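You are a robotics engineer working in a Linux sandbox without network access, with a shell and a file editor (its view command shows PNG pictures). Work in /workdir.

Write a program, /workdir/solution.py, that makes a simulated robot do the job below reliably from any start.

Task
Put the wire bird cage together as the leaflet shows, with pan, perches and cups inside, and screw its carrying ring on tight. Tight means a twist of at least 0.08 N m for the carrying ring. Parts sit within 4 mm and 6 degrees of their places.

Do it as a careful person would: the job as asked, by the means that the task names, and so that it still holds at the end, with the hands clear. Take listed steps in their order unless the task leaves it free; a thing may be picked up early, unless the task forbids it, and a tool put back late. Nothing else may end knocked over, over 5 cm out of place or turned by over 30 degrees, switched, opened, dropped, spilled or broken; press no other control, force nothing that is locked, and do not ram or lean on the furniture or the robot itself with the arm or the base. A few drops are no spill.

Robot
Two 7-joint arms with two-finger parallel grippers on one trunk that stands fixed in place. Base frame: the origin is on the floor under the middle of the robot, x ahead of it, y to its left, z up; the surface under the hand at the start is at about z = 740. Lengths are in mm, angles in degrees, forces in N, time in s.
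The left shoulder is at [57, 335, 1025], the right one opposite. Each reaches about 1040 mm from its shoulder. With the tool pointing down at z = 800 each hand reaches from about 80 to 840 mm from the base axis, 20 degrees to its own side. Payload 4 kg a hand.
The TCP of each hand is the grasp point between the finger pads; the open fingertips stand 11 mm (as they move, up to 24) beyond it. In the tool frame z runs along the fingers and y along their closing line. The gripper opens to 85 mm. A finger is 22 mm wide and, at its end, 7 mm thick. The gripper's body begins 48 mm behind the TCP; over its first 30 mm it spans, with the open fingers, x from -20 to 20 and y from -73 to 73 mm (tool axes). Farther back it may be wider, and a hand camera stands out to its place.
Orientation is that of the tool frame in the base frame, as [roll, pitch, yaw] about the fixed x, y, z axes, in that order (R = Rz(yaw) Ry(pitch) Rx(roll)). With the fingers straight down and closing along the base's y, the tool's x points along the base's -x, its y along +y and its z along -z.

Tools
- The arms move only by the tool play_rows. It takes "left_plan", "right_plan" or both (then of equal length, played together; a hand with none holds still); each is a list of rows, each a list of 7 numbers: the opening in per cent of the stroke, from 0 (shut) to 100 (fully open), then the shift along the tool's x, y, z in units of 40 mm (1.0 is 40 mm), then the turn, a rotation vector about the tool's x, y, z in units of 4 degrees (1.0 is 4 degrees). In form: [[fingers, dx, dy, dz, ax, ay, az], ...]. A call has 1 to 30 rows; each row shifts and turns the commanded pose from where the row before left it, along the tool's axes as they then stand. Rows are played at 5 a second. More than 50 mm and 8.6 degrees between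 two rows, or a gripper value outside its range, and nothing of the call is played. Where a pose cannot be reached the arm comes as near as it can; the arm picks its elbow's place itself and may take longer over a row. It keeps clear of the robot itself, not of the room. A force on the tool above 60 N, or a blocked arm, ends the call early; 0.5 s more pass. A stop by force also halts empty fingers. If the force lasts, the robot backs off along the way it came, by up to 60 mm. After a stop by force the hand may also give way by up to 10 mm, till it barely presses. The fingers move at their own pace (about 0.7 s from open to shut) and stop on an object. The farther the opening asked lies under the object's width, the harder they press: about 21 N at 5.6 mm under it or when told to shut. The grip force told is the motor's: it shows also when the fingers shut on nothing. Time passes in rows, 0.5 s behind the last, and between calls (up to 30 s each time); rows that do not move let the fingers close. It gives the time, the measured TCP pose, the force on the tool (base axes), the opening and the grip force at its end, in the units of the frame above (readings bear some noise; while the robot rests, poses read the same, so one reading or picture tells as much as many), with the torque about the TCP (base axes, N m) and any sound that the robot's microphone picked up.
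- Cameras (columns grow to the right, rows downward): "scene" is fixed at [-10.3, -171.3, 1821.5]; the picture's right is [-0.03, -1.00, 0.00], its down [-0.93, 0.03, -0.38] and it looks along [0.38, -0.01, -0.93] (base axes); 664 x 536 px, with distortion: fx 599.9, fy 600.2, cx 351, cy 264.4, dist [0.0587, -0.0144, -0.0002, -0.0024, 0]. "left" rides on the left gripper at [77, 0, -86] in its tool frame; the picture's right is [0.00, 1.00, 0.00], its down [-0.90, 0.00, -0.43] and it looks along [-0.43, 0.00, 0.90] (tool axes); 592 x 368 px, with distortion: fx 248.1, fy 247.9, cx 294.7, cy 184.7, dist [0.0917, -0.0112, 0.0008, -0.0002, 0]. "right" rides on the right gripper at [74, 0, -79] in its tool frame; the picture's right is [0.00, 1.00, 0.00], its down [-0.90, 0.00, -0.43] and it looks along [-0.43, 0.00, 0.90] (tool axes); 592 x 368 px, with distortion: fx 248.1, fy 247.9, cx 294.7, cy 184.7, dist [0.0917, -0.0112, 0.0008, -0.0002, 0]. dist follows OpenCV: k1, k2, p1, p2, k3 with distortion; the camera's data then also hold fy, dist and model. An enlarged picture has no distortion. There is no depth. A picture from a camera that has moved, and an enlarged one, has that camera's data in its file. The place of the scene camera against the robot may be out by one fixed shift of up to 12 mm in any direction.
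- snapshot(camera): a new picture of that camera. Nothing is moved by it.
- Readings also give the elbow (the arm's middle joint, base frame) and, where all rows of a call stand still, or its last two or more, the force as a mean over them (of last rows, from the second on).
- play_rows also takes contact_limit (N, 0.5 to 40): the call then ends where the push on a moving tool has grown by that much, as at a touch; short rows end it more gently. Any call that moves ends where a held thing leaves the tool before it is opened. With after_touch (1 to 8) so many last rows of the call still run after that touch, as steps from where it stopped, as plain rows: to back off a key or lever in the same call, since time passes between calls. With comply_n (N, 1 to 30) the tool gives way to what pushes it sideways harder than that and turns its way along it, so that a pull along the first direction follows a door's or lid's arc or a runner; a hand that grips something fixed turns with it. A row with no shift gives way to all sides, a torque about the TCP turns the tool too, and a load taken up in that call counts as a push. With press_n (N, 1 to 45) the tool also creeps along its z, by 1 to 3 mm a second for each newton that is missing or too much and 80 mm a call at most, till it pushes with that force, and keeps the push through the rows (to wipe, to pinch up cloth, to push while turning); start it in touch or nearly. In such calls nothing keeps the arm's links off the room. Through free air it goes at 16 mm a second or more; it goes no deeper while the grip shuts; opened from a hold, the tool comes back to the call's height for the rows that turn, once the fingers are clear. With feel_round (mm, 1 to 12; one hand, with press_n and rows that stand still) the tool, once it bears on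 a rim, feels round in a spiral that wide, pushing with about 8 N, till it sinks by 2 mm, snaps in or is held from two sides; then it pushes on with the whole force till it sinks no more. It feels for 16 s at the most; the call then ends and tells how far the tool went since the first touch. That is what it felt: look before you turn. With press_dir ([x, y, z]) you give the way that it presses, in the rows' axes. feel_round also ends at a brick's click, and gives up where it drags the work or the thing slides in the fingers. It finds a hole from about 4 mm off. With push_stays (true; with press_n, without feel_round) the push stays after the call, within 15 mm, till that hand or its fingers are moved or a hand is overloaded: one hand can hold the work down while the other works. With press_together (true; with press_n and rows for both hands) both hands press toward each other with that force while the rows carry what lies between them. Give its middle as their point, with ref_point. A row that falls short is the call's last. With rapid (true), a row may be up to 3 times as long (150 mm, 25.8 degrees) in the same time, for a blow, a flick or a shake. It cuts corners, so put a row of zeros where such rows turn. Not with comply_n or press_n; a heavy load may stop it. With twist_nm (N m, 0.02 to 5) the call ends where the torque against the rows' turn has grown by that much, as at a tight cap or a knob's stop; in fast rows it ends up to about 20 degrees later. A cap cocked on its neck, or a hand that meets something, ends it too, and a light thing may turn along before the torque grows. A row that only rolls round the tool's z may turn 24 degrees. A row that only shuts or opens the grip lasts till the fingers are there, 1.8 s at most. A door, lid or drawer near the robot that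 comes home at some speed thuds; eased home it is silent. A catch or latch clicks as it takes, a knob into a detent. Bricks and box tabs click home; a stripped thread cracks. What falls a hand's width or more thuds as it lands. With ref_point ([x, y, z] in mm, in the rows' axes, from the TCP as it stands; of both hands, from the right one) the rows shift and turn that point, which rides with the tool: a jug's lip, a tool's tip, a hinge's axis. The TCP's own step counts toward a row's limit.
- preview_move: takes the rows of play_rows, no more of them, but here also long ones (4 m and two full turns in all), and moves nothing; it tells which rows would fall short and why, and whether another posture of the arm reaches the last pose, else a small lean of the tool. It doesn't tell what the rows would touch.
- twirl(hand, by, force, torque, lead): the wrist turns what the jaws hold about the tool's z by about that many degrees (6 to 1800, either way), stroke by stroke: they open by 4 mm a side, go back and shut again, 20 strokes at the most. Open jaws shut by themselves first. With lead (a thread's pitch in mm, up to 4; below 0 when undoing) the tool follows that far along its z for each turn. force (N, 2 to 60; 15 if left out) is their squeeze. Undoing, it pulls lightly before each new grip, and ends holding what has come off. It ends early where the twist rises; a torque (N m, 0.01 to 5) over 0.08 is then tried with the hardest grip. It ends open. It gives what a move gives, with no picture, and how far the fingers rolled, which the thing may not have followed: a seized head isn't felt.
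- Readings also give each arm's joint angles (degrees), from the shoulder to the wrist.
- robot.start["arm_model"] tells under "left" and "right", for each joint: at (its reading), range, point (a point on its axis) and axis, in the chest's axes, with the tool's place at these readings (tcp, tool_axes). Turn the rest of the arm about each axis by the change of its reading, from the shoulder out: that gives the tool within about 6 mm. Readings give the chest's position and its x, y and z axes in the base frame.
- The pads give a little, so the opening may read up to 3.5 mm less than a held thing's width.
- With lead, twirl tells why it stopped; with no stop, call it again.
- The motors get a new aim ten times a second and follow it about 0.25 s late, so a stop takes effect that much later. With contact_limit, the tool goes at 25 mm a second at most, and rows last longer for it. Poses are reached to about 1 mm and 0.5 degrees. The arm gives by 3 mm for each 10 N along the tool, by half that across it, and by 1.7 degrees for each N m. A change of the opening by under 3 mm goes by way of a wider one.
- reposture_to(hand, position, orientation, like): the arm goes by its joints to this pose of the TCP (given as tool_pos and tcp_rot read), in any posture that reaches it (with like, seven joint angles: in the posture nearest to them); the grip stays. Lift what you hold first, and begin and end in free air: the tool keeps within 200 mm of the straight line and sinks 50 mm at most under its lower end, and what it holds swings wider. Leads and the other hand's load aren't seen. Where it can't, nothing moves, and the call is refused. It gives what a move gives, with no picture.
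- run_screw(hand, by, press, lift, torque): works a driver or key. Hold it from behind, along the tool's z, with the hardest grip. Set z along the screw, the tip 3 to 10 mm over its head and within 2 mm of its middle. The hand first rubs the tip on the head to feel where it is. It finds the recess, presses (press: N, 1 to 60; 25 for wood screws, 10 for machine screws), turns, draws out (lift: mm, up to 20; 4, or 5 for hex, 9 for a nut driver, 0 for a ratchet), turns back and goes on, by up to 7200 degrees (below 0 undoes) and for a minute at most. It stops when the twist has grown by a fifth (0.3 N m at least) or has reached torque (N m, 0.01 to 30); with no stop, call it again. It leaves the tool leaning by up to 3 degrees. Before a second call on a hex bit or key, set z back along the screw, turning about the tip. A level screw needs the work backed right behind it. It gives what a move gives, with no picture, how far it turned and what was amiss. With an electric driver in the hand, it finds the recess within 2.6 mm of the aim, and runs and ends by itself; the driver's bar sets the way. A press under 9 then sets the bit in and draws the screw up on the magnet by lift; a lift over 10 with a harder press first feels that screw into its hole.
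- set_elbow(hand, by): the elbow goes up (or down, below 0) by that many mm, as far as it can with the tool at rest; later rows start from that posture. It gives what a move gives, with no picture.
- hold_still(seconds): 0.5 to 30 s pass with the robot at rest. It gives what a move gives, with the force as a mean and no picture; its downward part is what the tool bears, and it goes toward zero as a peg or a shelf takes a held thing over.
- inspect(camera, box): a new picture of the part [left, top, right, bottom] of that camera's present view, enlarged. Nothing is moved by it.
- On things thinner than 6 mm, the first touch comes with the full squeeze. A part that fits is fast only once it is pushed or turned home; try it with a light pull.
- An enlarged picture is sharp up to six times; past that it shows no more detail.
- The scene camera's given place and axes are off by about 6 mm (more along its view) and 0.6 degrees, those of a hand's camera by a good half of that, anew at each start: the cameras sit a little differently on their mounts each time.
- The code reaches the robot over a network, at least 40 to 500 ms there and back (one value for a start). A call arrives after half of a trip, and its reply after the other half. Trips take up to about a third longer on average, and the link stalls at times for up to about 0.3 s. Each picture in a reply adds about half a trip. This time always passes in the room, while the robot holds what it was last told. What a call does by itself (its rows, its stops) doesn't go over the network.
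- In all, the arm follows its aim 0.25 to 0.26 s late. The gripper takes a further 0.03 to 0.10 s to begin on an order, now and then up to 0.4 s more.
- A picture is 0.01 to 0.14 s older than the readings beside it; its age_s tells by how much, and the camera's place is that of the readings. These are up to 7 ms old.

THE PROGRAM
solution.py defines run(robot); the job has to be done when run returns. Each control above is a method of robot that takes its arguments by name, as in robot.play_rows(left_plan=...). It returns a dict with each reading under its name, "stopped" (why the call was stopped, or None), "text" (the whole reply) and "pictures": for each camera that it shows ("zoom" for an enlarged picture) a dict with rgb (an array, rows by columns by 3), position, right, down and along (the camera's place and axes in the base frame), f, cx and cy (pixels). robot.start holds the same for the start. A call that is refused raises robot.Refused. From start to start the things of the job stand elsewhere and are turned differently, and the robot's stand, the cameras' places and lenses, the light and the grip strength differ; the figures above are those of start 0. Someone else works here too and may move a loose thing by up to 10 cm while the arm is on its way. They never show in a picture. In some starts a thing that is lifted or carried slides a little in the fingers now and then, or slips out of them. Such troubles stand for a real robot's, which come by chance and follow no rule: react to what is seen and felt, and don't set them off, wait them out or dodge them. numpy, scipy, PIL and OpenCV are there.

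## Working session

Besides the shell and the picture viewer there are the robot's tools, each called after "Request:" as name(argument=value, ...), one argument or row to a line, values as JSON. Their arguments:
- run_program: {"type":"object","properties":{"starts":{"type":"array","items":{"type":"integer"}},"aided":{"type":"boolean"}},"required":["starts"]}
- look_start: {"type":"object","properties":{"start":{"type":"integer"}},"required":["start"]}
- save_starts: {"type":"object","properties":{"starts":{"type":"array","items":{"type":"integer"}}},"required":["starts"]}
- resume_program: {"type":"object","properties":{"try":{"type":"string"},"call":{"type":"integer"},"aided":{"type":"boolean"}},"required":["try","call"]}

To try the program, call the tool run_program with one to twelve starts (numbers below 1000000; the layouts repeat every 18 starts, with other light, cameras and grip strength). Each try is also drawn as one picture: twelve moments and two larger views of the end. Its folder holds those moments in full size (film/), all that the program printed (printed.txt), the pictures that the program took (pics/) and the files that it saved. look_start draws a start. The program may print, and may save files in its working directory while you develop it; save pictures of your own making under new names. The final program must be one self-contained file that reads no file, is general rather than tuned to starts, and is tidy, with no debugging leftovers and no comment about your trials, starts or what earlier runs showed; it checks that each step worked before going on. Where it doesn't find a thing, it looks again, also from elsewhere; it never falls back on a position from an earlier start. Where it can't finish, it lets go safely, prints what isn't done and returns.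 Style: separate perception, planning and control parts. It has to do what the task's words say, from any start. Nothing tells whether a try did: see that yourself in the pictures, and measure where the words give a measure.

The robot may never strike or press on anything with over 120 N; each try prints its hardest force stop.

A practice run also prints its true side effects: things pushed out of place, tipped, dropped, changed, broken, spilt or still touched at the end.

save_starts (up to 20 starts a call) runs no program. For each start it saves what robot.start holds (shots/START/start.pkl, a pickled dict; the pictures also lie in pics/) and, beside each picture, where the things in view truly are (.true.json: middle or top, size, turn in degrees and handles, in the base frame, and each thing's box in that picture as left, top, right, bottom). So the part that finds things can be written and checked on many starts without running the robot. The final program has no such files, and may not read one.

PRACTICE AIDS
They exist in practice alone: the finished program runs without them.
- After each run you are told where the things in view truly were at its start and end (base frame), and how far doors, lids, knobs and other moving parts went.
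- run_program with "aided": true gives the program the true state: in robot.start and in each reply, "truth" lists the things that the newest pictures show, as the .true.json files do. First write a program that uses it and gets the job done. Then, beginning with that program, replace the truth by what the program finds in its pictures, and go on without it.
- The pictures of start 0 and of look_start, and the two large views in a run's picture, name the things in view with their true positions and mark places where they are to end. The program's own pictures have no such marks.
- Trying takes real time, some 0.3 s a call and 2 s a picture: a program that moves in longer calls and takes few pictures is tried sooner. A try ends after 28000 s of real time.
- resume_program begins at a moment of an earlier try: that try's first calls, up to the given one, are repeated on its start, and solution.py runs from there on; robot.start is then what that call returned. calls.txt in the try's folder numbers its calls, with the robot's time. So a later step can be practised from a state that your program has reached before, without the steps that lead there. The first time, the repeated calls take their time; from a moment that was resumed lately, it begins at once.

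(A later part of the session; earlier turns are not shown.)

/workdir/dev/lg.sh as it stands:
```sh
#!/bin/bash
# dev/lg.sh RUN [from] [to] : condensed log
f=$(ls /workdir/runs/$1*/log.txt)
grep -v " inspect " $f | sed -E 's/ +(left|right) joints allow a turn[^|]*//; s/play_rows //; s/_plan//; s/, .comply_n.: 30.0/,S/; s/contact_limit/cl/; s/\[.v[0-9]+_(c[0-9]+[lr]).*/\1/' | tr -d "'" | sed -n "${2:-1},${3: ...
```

Request:
run_program(
  starts=[74],
)

```text
start 74: the program ran to its end; ended at 120 s after 85 calls; force stops 0; side effects: none; picture: runs/029_start74/film.png
truly, at the start (base frame, mm): cage base middle [449.0, -84.0, 818.0], turned -91.0 degrees; tin pan middle [342.0, -364.0, 758.0], turned -85.0 degrees; cage roof middle [575.0, -454.0, 789.0], turned 76.0 degrees; long cage wall middle [577.0, 297.0, 819.0], turned -88.0 degrees; long cage wall middle [507.0, 294.0, 819.0], turned -88.0 degrees; ringed cage wall middle [290.0, 5.0, 761.0], turned 85.0 degrees; cage door wall middle [334.0, 288.0, 819.0], turned -88.0 degrees; wooden perch middle [368.0, 182.0, 764.0], turned -88.0 degrees; blue feed cup middle [292.0, -159.0, 756.0], turned 20.0 degrees; wooden perch middle [369.0, 139.0, 764.0], turned -88.0 degrees; blue feed cup middle [391.0, -616.0, 756.0], turned 124.0 degrees; carrying ring middle [306.0, -546.0, 774.0], turned 23.0 degrees; parts board middle [445.0, 257.0, 755.0], turned -88.0 degrees
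truly, at the end (base frame, mm): cage base middle [458.0, -83.0, 818.0], turned -94.0 degrees; tin pan middle [342.0, -364.0, 758.0], turned -85.0 degrees; cage roof middle [575.0, -454.0, 789.0], turned 76.0 degrees; long cage wall middle [577.0, 297.0, 819.0], turned -88.0 degrees; long cage wall middle [507.0, 294.0, 819.0], turned -88.0 degrees; ringed cage wall middle [288.0, -1.0, 761.0], turned 85.0 degrees; cage door wall middle [334.0, 288.0, 819.0], turned -88.0 degrees; wooden perch middle [368.0, 182.0, 764.0], turned -88.0 degrees; blue feed cup middle [292.0, -159.0, 756.0], turned 20.0 degrees; wooden perch middle [369.0, 139.0, 764.0], turned -88.0 degrees; blue feed cup middle [391.0, -616.0, 756.0], turned 124.0 degrees; carrying ring middle [306.0, -546.0, 774.0], turned 23.0 degrees; parts board middle [445.0, 257.0, 755.0], turned -88.0 degrees; parts board middle [443.0, -390.0, 744.0], turned -85.0 degrees; leaflet middle [764.0, -27.0, 873.0], turned -90.0 degrees
3 bars gentle z 763.3 Fz 2.0 | ask 26.7: gap 28.7 grip 4.6 z 763.8 Fz 4.5 off [-0.76  0.08  3.67]
3 bars gentle trouble the left hand was stopped: stopped in row 4 (left hand): the held thing left the tool; the commanded pose is now the measured one
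3 bars gentle, push 8 z 763.2 Fz 7.3 | ask 26.7: gap 28.2 grip 4.7 z 763.7 Fz 8.9 off [-0.43 -0.49  3.97]
3 bars gentle, push 8 trouble the left hand was stopped: stopped in row 4 (left hand): the held thing left the tool; the commanded pose is now the measured one
3 bars 3 under, push 8 z 763.2 Fz 7.5 | ask 25.2: gap 28.4 grip 11.6 z 763.9 Fz 9.0 off [-0.43 -1.26  3.5 ]
3 bars 3 under, push 8 trouble the left hand was stopped: stopped in row 4 (left hand): the held thing left the tool; the commanded pose is now the measured one
3 bars shut, push 18 z 763.2 Fz 17.4 | ask 0.0: gap 0.1 grip 26.8 z 765.7 Fz 21.4 off [-0.94 -3.79  1.7 ]
frame + bar z 763.1 Fz 10.4 | ask 24.5: gap 26.8 grip 7.7 z 764.0 Fz 10.7 off [-1.2  -1.62  3.4 ]
frame + bar trouble the left hand was stopped: stopped in row 4 (left hand): the held thing left the tool; the commanded pose is now the measured one
ring z 773.3 Fz 0.1 | ask 0.0: gap 2.0 grip 31.0 z 773.3 Fz -0.2 off [0.01 0.88 0.42]
   lifted: gap 2.0 F [-0.1 -0.2 -0.8] q 0.96 [-0.37 -0.12 -0.66 -0.2   0.11  0.07]
ring2 z 773.7 Fz -0.3 | ask 0.0: gap 2.2 grip 31.7 z 773.8 Fz 0.0 off [-0.48 -0.13  0.16]
   lifted: gap 2.2 F [ 0.4  0.4 -0.1] q 0.94 [ 0.08  0.61 -0.27  0.44  0.12  0.09]
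```

```bash
cd /workdir; W=260 dev/lg.sh 029 8 100
```

```text
7  preview_move {left: 6}   every row is in reach
8 19.1 {left: 6}  l [283.0, 6.7, 827.5] [179.8, 0.1, 175.6] F[0.2, 0.3, -0.3] M[0.03, 0.01, 0.03] gap 33.5 J[36, 33, -27, 114, 23, 39, 107]
  fit 1 RINGED_WALL q=0.97 n=600 [220.95  10.84 744.13] yaw 85.35 lean 89.95 moved [ 0.38 -0.17  0.26 -0.07 -0.06  0.  ] c9l
10 21.0 {left: 4,S}  l [282.3, 6.3, 795.9] [-179.5, 0.0, 175.2] F[-0.7, -0.2, -0.3] M[-0.04, 0.0, 0.01] gap 33.5 J[38, 36, -24, 116, 26, 33, 105]
11 22.7 {left: 5,S, cl: 4}  l [282.8, 5.8, 767.0] [-179.5, 0.0, 175.3] F[-0.4, 0.3, 0.5] M[0.02, 0.04, 0.02] gap 33.5 J[40, 40, -22, 116, 29, 29, 102]
12 24.9 {left: 8, press_n: 2.5, press_dir: [0, 0, 1]}  l [283.4, 5.1, 763.3] [-179.5, 0.1, 175.2] F[1.4, -1.0, 2.0] M[0.02, -0.01, -0.02] gap 33.5 J[40, 40, -21, 116, 29, 28, 102]
13 25.9 {left: 1}  l [283.5, 5.9, 763.8] [-179.7, 0.1, 175.2] F[0.2, 1.9, 4.5] M[0.05, 0.03, -0.03] gap 28.7 J[40, 40, -21, 116, 29, 28, 102]
## 3 bars gentle z 763.3 Fz 2.0 | ask 26.7: gap 28.7 grip 4.6 z 763.8 Fz 4.5 off [-0.76  0.08  3.67]
14 27.1 {left: 4,S}  l [282.4, 5.2, 772.9] [-179.5, 0.1, 175.2] F[0.3, -0.2, 0.1] M[0.0, 0.02, -0.02] gap 26.6 J[40, 39, -22, 116, 29, 30, 102] STOP stopped in row 4 (left hand): the held thing left the tool; the commanded pose is now the measured one| stopped
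## 3 bars gentle trouble the left hand was stopped: stopped in row 4 (left hand): the held thing left the tool; the commanded pose is now the measured one
15 28.1 {left: 1}  l [282.5, 5.3, 772.9] [-179.5, 0.1, 175.2] F[-0.3, 0.5, 0.1] M[0.01, 0.0, -0.01] gap 33.6 J[39, 39, -22, 116, 29, 30, 102]
16 29.7 {left: 5,S}  l [282.1, 5.2, 823.7] [-179.4, 0.2, 175.3] F[-0.4, 0.1, 0.3] M[-0.02, 0.01, -0.01] gap 33.6 J[36, 33, -28, 114, 24, 38, 106]
## trial 3 bars gentle, push 8
17  preview_move {left: 1}   every row is in reach
18 30.6 {left: 1}  l [282.7, 6.4, 828.2] [-179.5, 0.1, 175.2] F[0.5, -0.2, -0.3] M[0.0, 0.0, 0.0] gap 33.6 J[35, 33, -28, 114, 24, 38, 106]
  fit 2 RINGED_WALL q=0.98 n=600 [220.02  10.36 744.38] yaw 85.17 lean 90.00 moved [-0.56  0.25 -0.88  0.05 -0.18 -0.05] c19l
20 32.3 {left: 4,S}  l [281.7, 5.7, 795.4] [180.0, 0.0, 175.3] F[-0.6, 0.0, -0.5] M[-0.03, -0.01, -0.03] gap 33.6 J[38, 37, -25, 115, 27, 34, 103]
21 34.0 {left: 5,S, cl: 4}  l [281.4, 5.7, 768.3] [179.9, 0.0, 175.3] F[0.5, -0.4, -0.3] M[0.01, 0.0, 0.0] gap 33.6 J[40, 40, -23, 116, 30, 30, 101]
22 36.2 {left: 8, press_n: 8, press_dir: [0, 0, 1]}  l [281.9, 4.9, 763.2] [-180.0, 0.1, 175.4] F[0.1, 0.6, 7.3] M[0.1, 0.05, -0.01] gap 33.6 J[40, 40, -22, 116, 30, 29, 100]
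23 38.0 {left: 1}  l [282.2, 4.7, 763.7] [-179.9, 0.3, 175.4] F[0.3, 0.7, 8.9] M[0.09, 0.08, 0.01] gap 28.2 J[40, 40, -22, 116, 30, 29, 100]
## 3 bars gentle, push 8 z 763.2 Fz 7.3 | ask 26.7: gap 28.2 grip 4.7 z 763.7 Fz 8.9 off [-0.43 -0.49  3.97]
24 39.3 {left: 4,S}  l [280.9, 5.9, 772.1] [-179.9, 0.3, 175.3] F[0.4, -0.2, 0.0] M[0.0, -0.03, -0.01] gap 26.5 J[39, 39, -23, 116, 30, 30, 100] STOP stopped in row 4 (left hand): the held thing left the tool; the commanded pose is now the measured one| stoppe
## 3 bars gentle, push 8 trouble the left hand was stopped: stopped in row 4 (left hand): the held thing left the tool; the commanded pose is now the measured one
25 40.3 {left: 1}  l [280.9, 6.0, 772.2] [-179.9, 0.3, 175.3] F[0.0, 0.2, 1.1] M[0.01, 0.0, -0.03] gap 33.4 J[40, 39, -23, 116, 30, 30, 100]
26 41.9 {left: 5,S}  l [281.4, 6.0, 822.5] [-179.8, 0.4, 175.3] F[-0.6, 0.2, 0.8] M[0.04, 0.0, 0.01] gap 33.4 J[35, 34, -28, 114, 26, 38, 104]
## trial 3 bars 3 under, push 8
27  preview_move {left: 1}   every row is in reach
28 42.8 {left: 1}  l [281.5, 5.8, 828.1] [-179.6, -0.1, 175.3] F[-0.1, -0.7, -0.1] M[0.03, 0.02, -0.04] gap 33.4 J[34, 33, -30, 114, 25, 39, 106]
  fit 3 RINGED_WALL q=0.98 n=600 [218.68  10.37 744.13] yaw 85.22 lean 90.02 moved [-0.1  -0.25 -1.34  0.02  0.05  0.02] c29l
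30 44.5 {left: 4,S}  l [281.2, 5.3, 794.6] [-180.0, 0.1, 175.3] F[0.1, 0.8, 0.5] M[0.03, 0.04, -0.02] gap 33.4 J[37, 37, -26, 115, 28, 34, 102]
31 45.3 {left: 1,S}  l [280.8, 6.2, 795.8] [-179.9, 0.2, 175.3] F[-0.3, 0.4, -0.3] M[-0.02, -0.03, 0.0] gap 33.4 J[37, 37, -26, 115, 28, 34, 102]
32 46.1 {left: 1,S}  l [279.7, 5.5, 796.0] [-180.0, 0.2, 175.3] F[-0.5, -0.7, -0.8] M[0.01, 0.03, -0.03] gap 33.4 J[37, 37, -26, 115, 28, 34, 102]
33 47.8 {left: 5,S, cl: 4}  l [280.6, 4.7, 767.2] [-180.0, 0.1, 175.3] F[-0.7, 0.1, 0.2] M[0.01, 0.07, -0.01] gap 33.4 J[39, 40, -23, 116, 31, 30, 99]
34 50.0 {left: 8, press_n: 8, press_dir: [0, 0, 1]}  l [280.5, 4.4, 763.2] [-180.0, 0.1, 175.3] F[-1.1, 2.9, 7.5] M[0.08, 0.08, 0.0] gap 33.8 J[40, 41, -23, 116, 32, 29, 99]
35 51.0 {left: 1}  l [280.8, 4.0, 763.9] [-179.9, 0.2, 175.3] F[-0.6, 1.3, 9.0] M[0.02, 0.05, -0.01] gap 28.4 J[40, 41, -23, 116, 32, 29, 99]
## 3 bars 3 under, push 8 z 763.2 Fz 7.5 | ask 25.2: gap 28.4 grip 11.6 z 763.9 Fz 9.0 off [-0.43 -1.26  3.5 ]
36 52.2 {left: 4,S}  l [280.0, 4.7, 772.4] [-180.0, 0.1, 175.3] F[-0.7, -0.2, 0.4] M[0.05, -0.04, 0.04] gap 28.0 J[39, 40, -24, 116, 31, 31, 100] STOP stopped in row 4 (left hand): the held thing left the tool; the commanded pose is now the measured one| stopp
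## 3 bars 3 under, push 8 trouble the left hand was stopped: stopped in row 4 (left hand): the held thing left the tool; the commanded pose is now the measured one
37 53.0 {left: 1}  l [279.8, 5.0, 771.6] [-180.0, 0.1, 175.3] F[-1.1, 0.1, -0.3] M[0.03, -0.01, 0.0] gap 33.7 J[39, 40, -24, 116, 31, 30, 100]
38 54.7 {left: 5,S}  l [279.7, 5.0, 822.4] [-180.0, 0.1, 175.3] F[-0.4, -0.6, 0.7] M[0.01, 0.0, 0.02] gap 33.7 J[35, 34, -30, 114, 26, 39, 103]
## trial 3 bars shut, push 18
39  preview_move {left: 1}   every row is in reach
40 55.5 {left: 1}  l [280.2, 5.7, 827.6] [-180.0, 0.1, 175.4] F[-0.5, -0.6, -0.1] M[0.0, 0.05, -0.01] gap 33.7 J[34, 33, -30, 114, 26, 39, 104]
  fit 4 RINGED_WALL q=0.98 n=600 [218.8    9.05 744.07] yaw 85.21 lean 89.97 moved [-1.31 -0.07  0.23 -0.04 -0.01  0.03] c41l
42 57.3 {left: 4,S}  l [280.3, 5.1, 794.1] [-179.5, 0.0, 174.8] F[-0.1, 0.5, 0.1] M[-0.01, -0.01, -0.02] gap 33.7 J[36, 37, -27, 116, 29, 34, 102]
43 58.1 {left: 1,S}  l [280.7, 3.1, 795.9] [-179.4, 0.0, 174.9] F[0.4, -0.5, -1.0] M[0.0, -0.01, 0.02] gap 33.7 J[36, 37, -28, 115, 29, 34, 102]
44 58.9 {left: 1,S}  l [280.7, 4.7, 795.8] [-179.4, 0.0, 174.9] F[-0.5, 0.7, 0.1] M[-0.03, -0.04, 0.03] gap 33.7 J[36, 37, -28, 115, 29, 34, 102]
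45 60.6 {left: 5,S, cl: 4}  l [280.4, 3.7, 767.0] [-179.5, 0.0, 174.9] F[0.1, -0.4, -0.9] M[-0.04, -0.01, -0.02] gap 33.7 J[38, 40, -24, 116, 32, 30, 99]
46 62.8 {left: 8, press_n: 18, press_dir: [0, 0, 1]}  l [280.8, 4.5, 763.2] [-179.9, -0.1, 175.0] F[-2.5, 3.4, 17.4] M[0.3, -0.02, 0.04] gap 31.8 J[39, 41, -24, 116, 33, 30, 99]
47 63.8 {left: 1}  l [281.2, 0.1, 765.7] [-179.1, -0.1, 174.9] F[-1.9, -0.8, 21.4] M[-0.05, 0.21, 0.0] gap 0.1 J[38, 41, -25, 116, 32, 29, 99]
## 3 bars shut, push 18 z 763.2 Fz 17.4 | ask 0.0: gap 0.1 grip 26.8 z 765.7 Fz 21.4 off [-0.94 -3.79  1.7 ]
48 65.8 {left: 1}  l [281.3, 0.2, 766.2] [-179.0, -0.1, 174.9] F[-0.1, -0.5, -0.1] M[0.0, 0.02, -0.01] gap 32.6 J[38, 41, -25, 116, 32, 29, 99]
49 67.4 {left: 5,S}  l [281.5, -0.3, 816.3] [-179.3, 0.3, 174.9] F[0.3, 0.0, -0.6] M[0.0, -0.03, 0.0] gap 32.6 J[34, 35, -30, 114, 28, 38, 102]
## trial frame + bar
50  preview_move {left: 4}   every row is in reach
51 68.9 {left: 4}  l [284.7, 56.0, 827.8] [179.9, 0.2, 175.4] F[-0.9, -1.1, -0.1] M[-0.02, -0.01, 0.04] gap 32.6 J[27, 30, -32, 121, 27, 36, 106]
  fit 5 RINGED_WALL q=0.95 n=600 [219.29   6.65 743.99] yaw 85.19 lean 89.88 moved [-2.36 -0.09  0.69 -0.09 -0.02  0.09] c52l
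53 70.7 {left: 4,S}  l [284.9, 54.2, 795.6] [179.8, 0.1, 175.3] F[0.6, -0.6, 0.2] M[0.0, -0.02, -0.02] gap 32.6 J[30, 34, -28, 122, 32, 31, 103]
54 72.3 {left: 5,S, cl: 4}  l [285.5, 53.5, 767.4] [179.8, 0.1, 175.3] F[-0.8, 0.1, 0.7] M[0.0, -0.05, 0.01] gap 32.6 J[33, 38, -24, 123, 35, 26, 99]
55 74.5 {left: 8, press_n: 8, press_dir: [0, 0, 1]}  l [286.6, 52.6, 763.1] [-180.0, 0.3, 175.0] F[0.8, 0.4, 10.4] M[0.08, 0.08, 0.05] gap 32.7 J[34, 39, -23, 123, 36, 25, 99]
56 75.5 {left: 1}  l [286.5, 52.1, 764.0] [-179.9, 0.3, 175.1] F[0.1, 0.7, 10.7] M[0.09, 0.08, -0.01] gap 26.8 J[34, 38, -23, 123, 36, 25, 99]
## frame + bar z 763.1 Fz 10.4 | ask 24.5: gap 26.8 grip 7.7 z 764.0 Fz 10.7 off [-1.2  -1.62  3.4 ]
57 76.9 {left: 4,S}  l [286.2, 54.2, 775.5] [-179.9, 0.3, 175.0] F[-0.3, -0.4, 1.0] M[-0.01, -0.05, 0.01] gap 23.9 J[32, 37, -26, 123, 35, 27, 100] STOP stopped in row 4 (left hand): the held thing left the tool; the commanded pose is now the measured one| sto
## frame + bar trouble the left hand was stopped: stopped in row 4 (left hand): the held thing left the tool; the commanded pose is now the measured one
58 77.9 {left: 1}  l [286.3, 54.3, 775.5] [-179.9, 0.3, 175.1] F[-0.7, -0.8, 0.4] M[0.0, -0.02, -0.02] gap 32.0 J[32, 37, -26, 123, 35, 27, 100]
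59 79.5 {left: 5,S}  l [286.2, 54.2, 825.7] [-179.9, 0.3, 175.1] F[-0.3, -0.3, 0.2] M[0.02, -0.01, -0.02] gap 32.0 J[26, 31, -33, 120, 29, 36, 106]
## trial ring
60  preview_move {left: 17}   every row is in reach
61 83.8 {left: 17}  l [316.2, -23.6, 834.0] [180.0, -0.1, -94.8] F[0.4, -0.2, -0.4] M[-0.03, -0.03, -0.02] gap 24.0 J[47, 33, -10, 105, 8, 42, 33]
  fit 6 RINGED_WALL q=0.94 n=600 [218.23   6.39 743.78] yaw 85.01 lean 89.91 moved [-0.34 -0.21 -1.04  0.03 -0.18  0.41] c62l
63 85.5 {left: 4,S}  l [316.1, -24.3, 802.7] [-179.7, 0.3, -94.8] F[-0.2, 0.0, -0.4] M[0.03, 0.0, -0.02] gap 24.0 J[48, 37, -9, 107, 10, 37, 32]
64 87.2 {left: 5,S, cl: 4}  l [315.0, -24.3, 773.3] [-179.7, 0.3, -94.8] F[0.2, -0.9, 0.1] M[0.01, -0.03, -0.02] gap 24.0 J[49, 40, -8, 108, 11, 33, 31]
65 88.4 {left: 1}  l [315.0, -24.3, 773.3] [-179.8, 0.2, -94.8] F[0.5, -0.9, -0.2] M[0.01, 0.07, 0.02] gap 2.0 J[48, 40, -8, 108, 11, 33, 31]
## ring z 773.3 Fz 0.1 | ask 0.0: gap 2.0 grip 31.0 z 773.3 Fz -0.2 off [0.01 0.88 0.42]
66 89.8 {left: 4,S}  l [315.6, -24.5, 798.2] [-179.6, 0.2, -94.8] F[-0.7, -0.9, -0.1] M[0.0, 0.0, -0.01] gap 2.0 J[48, 37, -9, 107, 10, 36, 31]
67 91.9 hold_still {seconds: 1.5}   
  fit 7 RINGED_WALL q=0.95 n=600 [218.04   5.98 767.8 ] yaw 85.12 lean 89.52 moved [-0.37 -0.12 -0.66 -0.2   0.11  0.07] c68l
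##    lifted: gap 2.0 F [-0.1 -0.2 -0.8] q 0.96 [-0.37 -0.12 -0.66 -0.2   0.11  0.07]
69 94.1 {left: 5,S, cl: 2}  l [315.1, -24.7, 773.6] [-179.7, 0.2, -94.8] F[-0.7, 0.4, -0.8] M[-0.02, -0.01, -0.01] gap 2.0 J[49, 40, -9, 108, 11, 33, 30] STOP stopped in row 5 (left hand): the force on the tool changed by as much as was asked; the commanded po
70 95.4 {left: 1}  l [315.3, -24.8, 773.8] [-179.6, 0.2, -94.8] F[-0.1, 0.0, 0.2] M[-0.01, 0.01, 0.01] gap 24.0 J[49, 40, -8, 108, 11, 33, 30]
71 97.0 {left: 5,S}  l [315.4, -25.2, 824.1] [-179.6, 0.2, -94.8] F[0.1, -0.1, -0.7] M[-0.01, -0.04, -0.01] gap 24.0 J[47, 35, -10, 106, 10, 40, 32]
## trial ring2
72  preview_move {left: 17}   every row is in reach
73 104.8 {left: 30}  l [295.2, -5.5, 863.3] [-180.0, -0.3, 85.1] F[0.5, 0.6, -0.5] M[-0.04, -0.01, 0.01] gap 24.0 J[77, 29, 32, 110, -20, 47, -120]
74 106.2 {left: 4}  l [320.5, 19.1, 835.7] [179.2, -0.3, 85.0] F[-2.6, -0.7, 3.2] M[0.04, -0.35, 0.03] gap 24.0 J[72, 32, 30, 113, -22, 41, -113]
  fit 8 RINGED_WALL q=0.95 n=600 [217.88   4.36 744.02] yaw 85.09 lean 89.92 moved [-2.05  0.25 -0.16  0.01  0.08 -0.56] c75l
76 107.9 {left: 4,S}  l [319.0, 18.9, 799.6] [-179.6, -0.1, 85.2] F[-1.2, 0.2, -1.0] M[-0.02, 0.04, 0.0] gap 24.0 J[68, 36, 26, 114, -26, 37, -110]
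77 108.7 {left: 1,S}  l [319.2, 17.8, 802.4] [-179.6, 0.0, 85.2] F[-0.1, 0.2, -0.5] M[-0.05, -0.03, 0.03] gap 24.0 J[69, 36, 27, 114, -26, 37, -110]
78 110.4 {left: 5,S, cl: 4}  l [319.2, 17.4, 773.7] [-179.5, 0.0, 85.2] F[0.0, -0.7, -0.3] M[0.02, 0.01, -0.01] gap 24.0 J[67, 39, 24, 114, -29, 33, -108]
79 111.6 {left: 1}  l [319.2, 17.4, 773.8] [-179.6, 0.0, 85.2] F[0.4, 0.1, 0.0] M[-0.01, -0.05, 0.02] gap 2.2 J[67, 39, 24, 114, -29, 33, -108]
## ring2 z 773.7 Fz -0.3 | ask 0.0: gap 2.2 grip 31.7 z 773.8 Fz 0.0 off [-0.48 -0.13  0.16]
80 113.0 {left: 4,S}  l [319.5, 17.5, 799.0] [-179.6, 0.0, 85.2] F[-0.1, -1.1, -0.7] M[0.03, -0.04, 0.0] gap 2.2 J[68, 36, 26, 114, -26, 37, -110]
81 115.1 hold_still {seconds: 1.5}   
```

View /workdir/runs/029_start74/film.png

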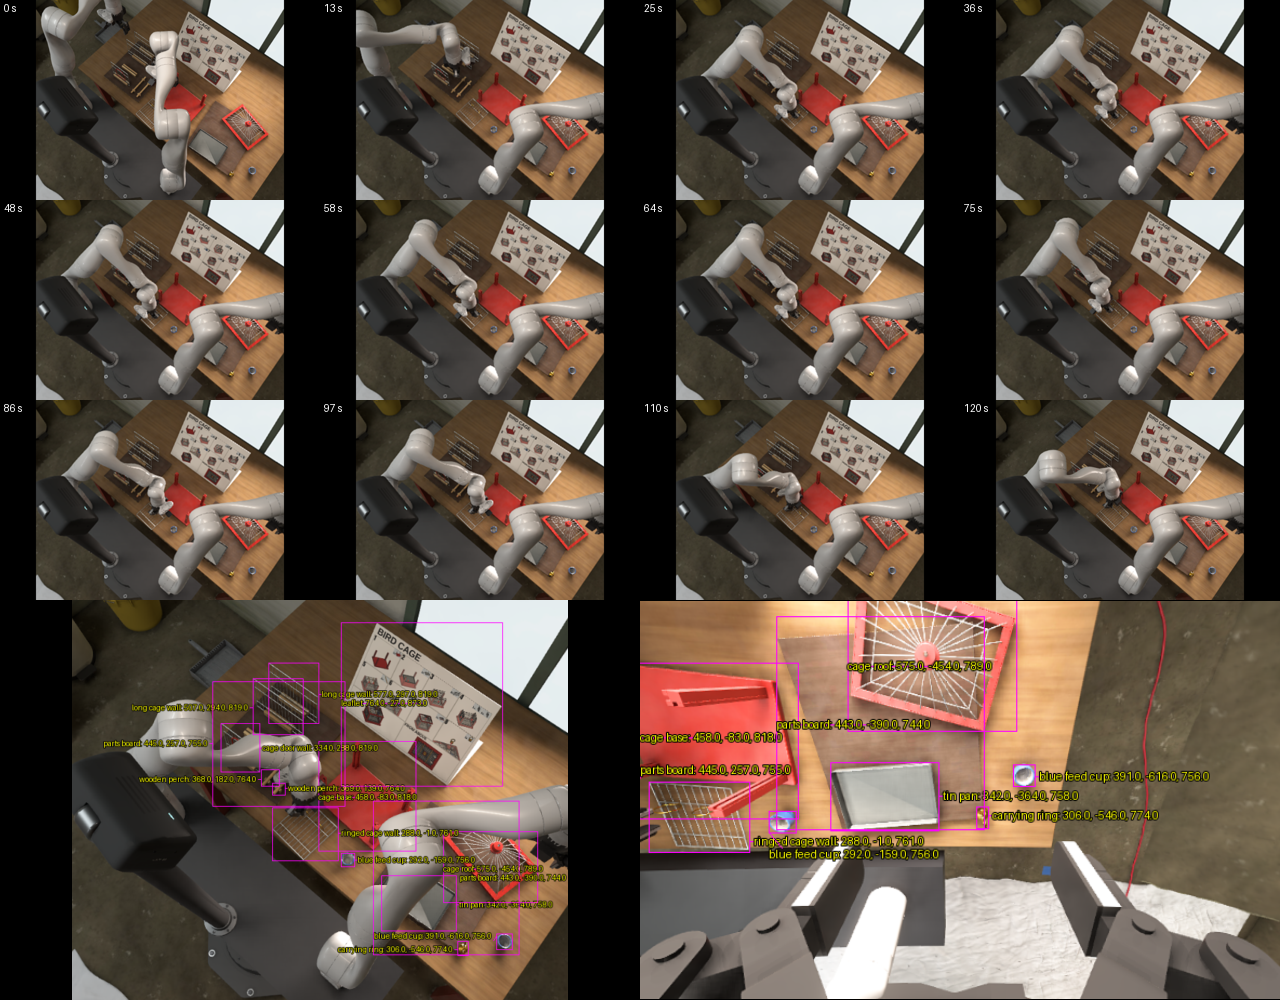

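```bash
cd /workdir; grep -n "slipped" runs/0[12]*/log.txt | cut -c1-150; echo; for s in 72 75 76 77 78 79 81; do echo "== $s"; grep -E '^!!|## stuck|felt at' runs/028_start$s/log.txt | cut -c1-150; grep "## stroke" runs/028_start$s/log.txt | tail -1; grep -c reposture runs/028_start$s/log.txt; done; ls runs/028_start74/fits | grep DOOR | tr '\n' ' '
```

```text
runs/026_start62/log.txt:521:!! Setback: the roof has slipped out of the fingers.
runs/026_start65/log.txt:520:!! Setback: the carrying ring has slipped out of the fingers.
runs/028_start78/log.txt:565:!! Setback: the carrying ring has slipped out of the fingers.
runs/028_start78/log.txt:716:!! Setback: the carrying ring has slipped out of the fingers.

== 72
## stroke -1.88 [ 1.7 -0.5  4.4] [ 0.22 -0.26  0.36] 4.5
0
== 75
## felt at [  0.43   0.19 139.98  -0.34   0.18   0.39]
## stroke -0.79 [-1.7  0.7  3.8] [-0.13 -0.07  0.52] 4.3
0
== 76
## stroke -0.74 [-2.9 -3.2  5.5] [0.09 0.18 0.46] 4.3
0
== 77
## stroke -1.37 [-0.4  0.6  4.5] [-0.03  0.1   0.31] 3.9
0
== 78
## felt at [  0.34   0.06 139.54  -0.2    0.17  -0.04]
!! Setback: the carrying ring has slipped out of the fingers.
!! Setback: the carrying ring is not where it was.
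!! Setback: the carrying ring is not where it was.
!! Setback: the carrying ring is not where it was.
!! Setback: the carrying ring has slipped out of the fingers.
## stroke -1.91 [-0.6 -3.   6. ] [0.35 0.11 0.64] 4.5
1
== 79
!! Setback: there is no free way for the left hand.
!! Setback: there is no free way for the left hand.
!! Setback: there is no free way for the left hand.
!! Setback: the base is not where it was.
!! Setback: there is no free way for the left hand.
!! Setback: there is no free way for the left hand.
## stroke -0.63 [-3.5  1.2  3.1] [-0.01 -0.03  0.44] 4.6
0
== 81
## felt at [ -0.72  -0.81 140.26   0.28  -0.19   0.  ]
## stroke -3.15 [-1.  -0.7  5.3] [-0.05  0.19  0.39] 4.3
0
005_DOOR_WALL.jpg 006_DOOR_WALL.jpg 007_DOOR_WALL.jpg 092_DOOR_WALL.jpg 093_DOOR_WALL.jpg 095_DOOR_WALL.jpg 098_DOOR_WALL.jpg 
```

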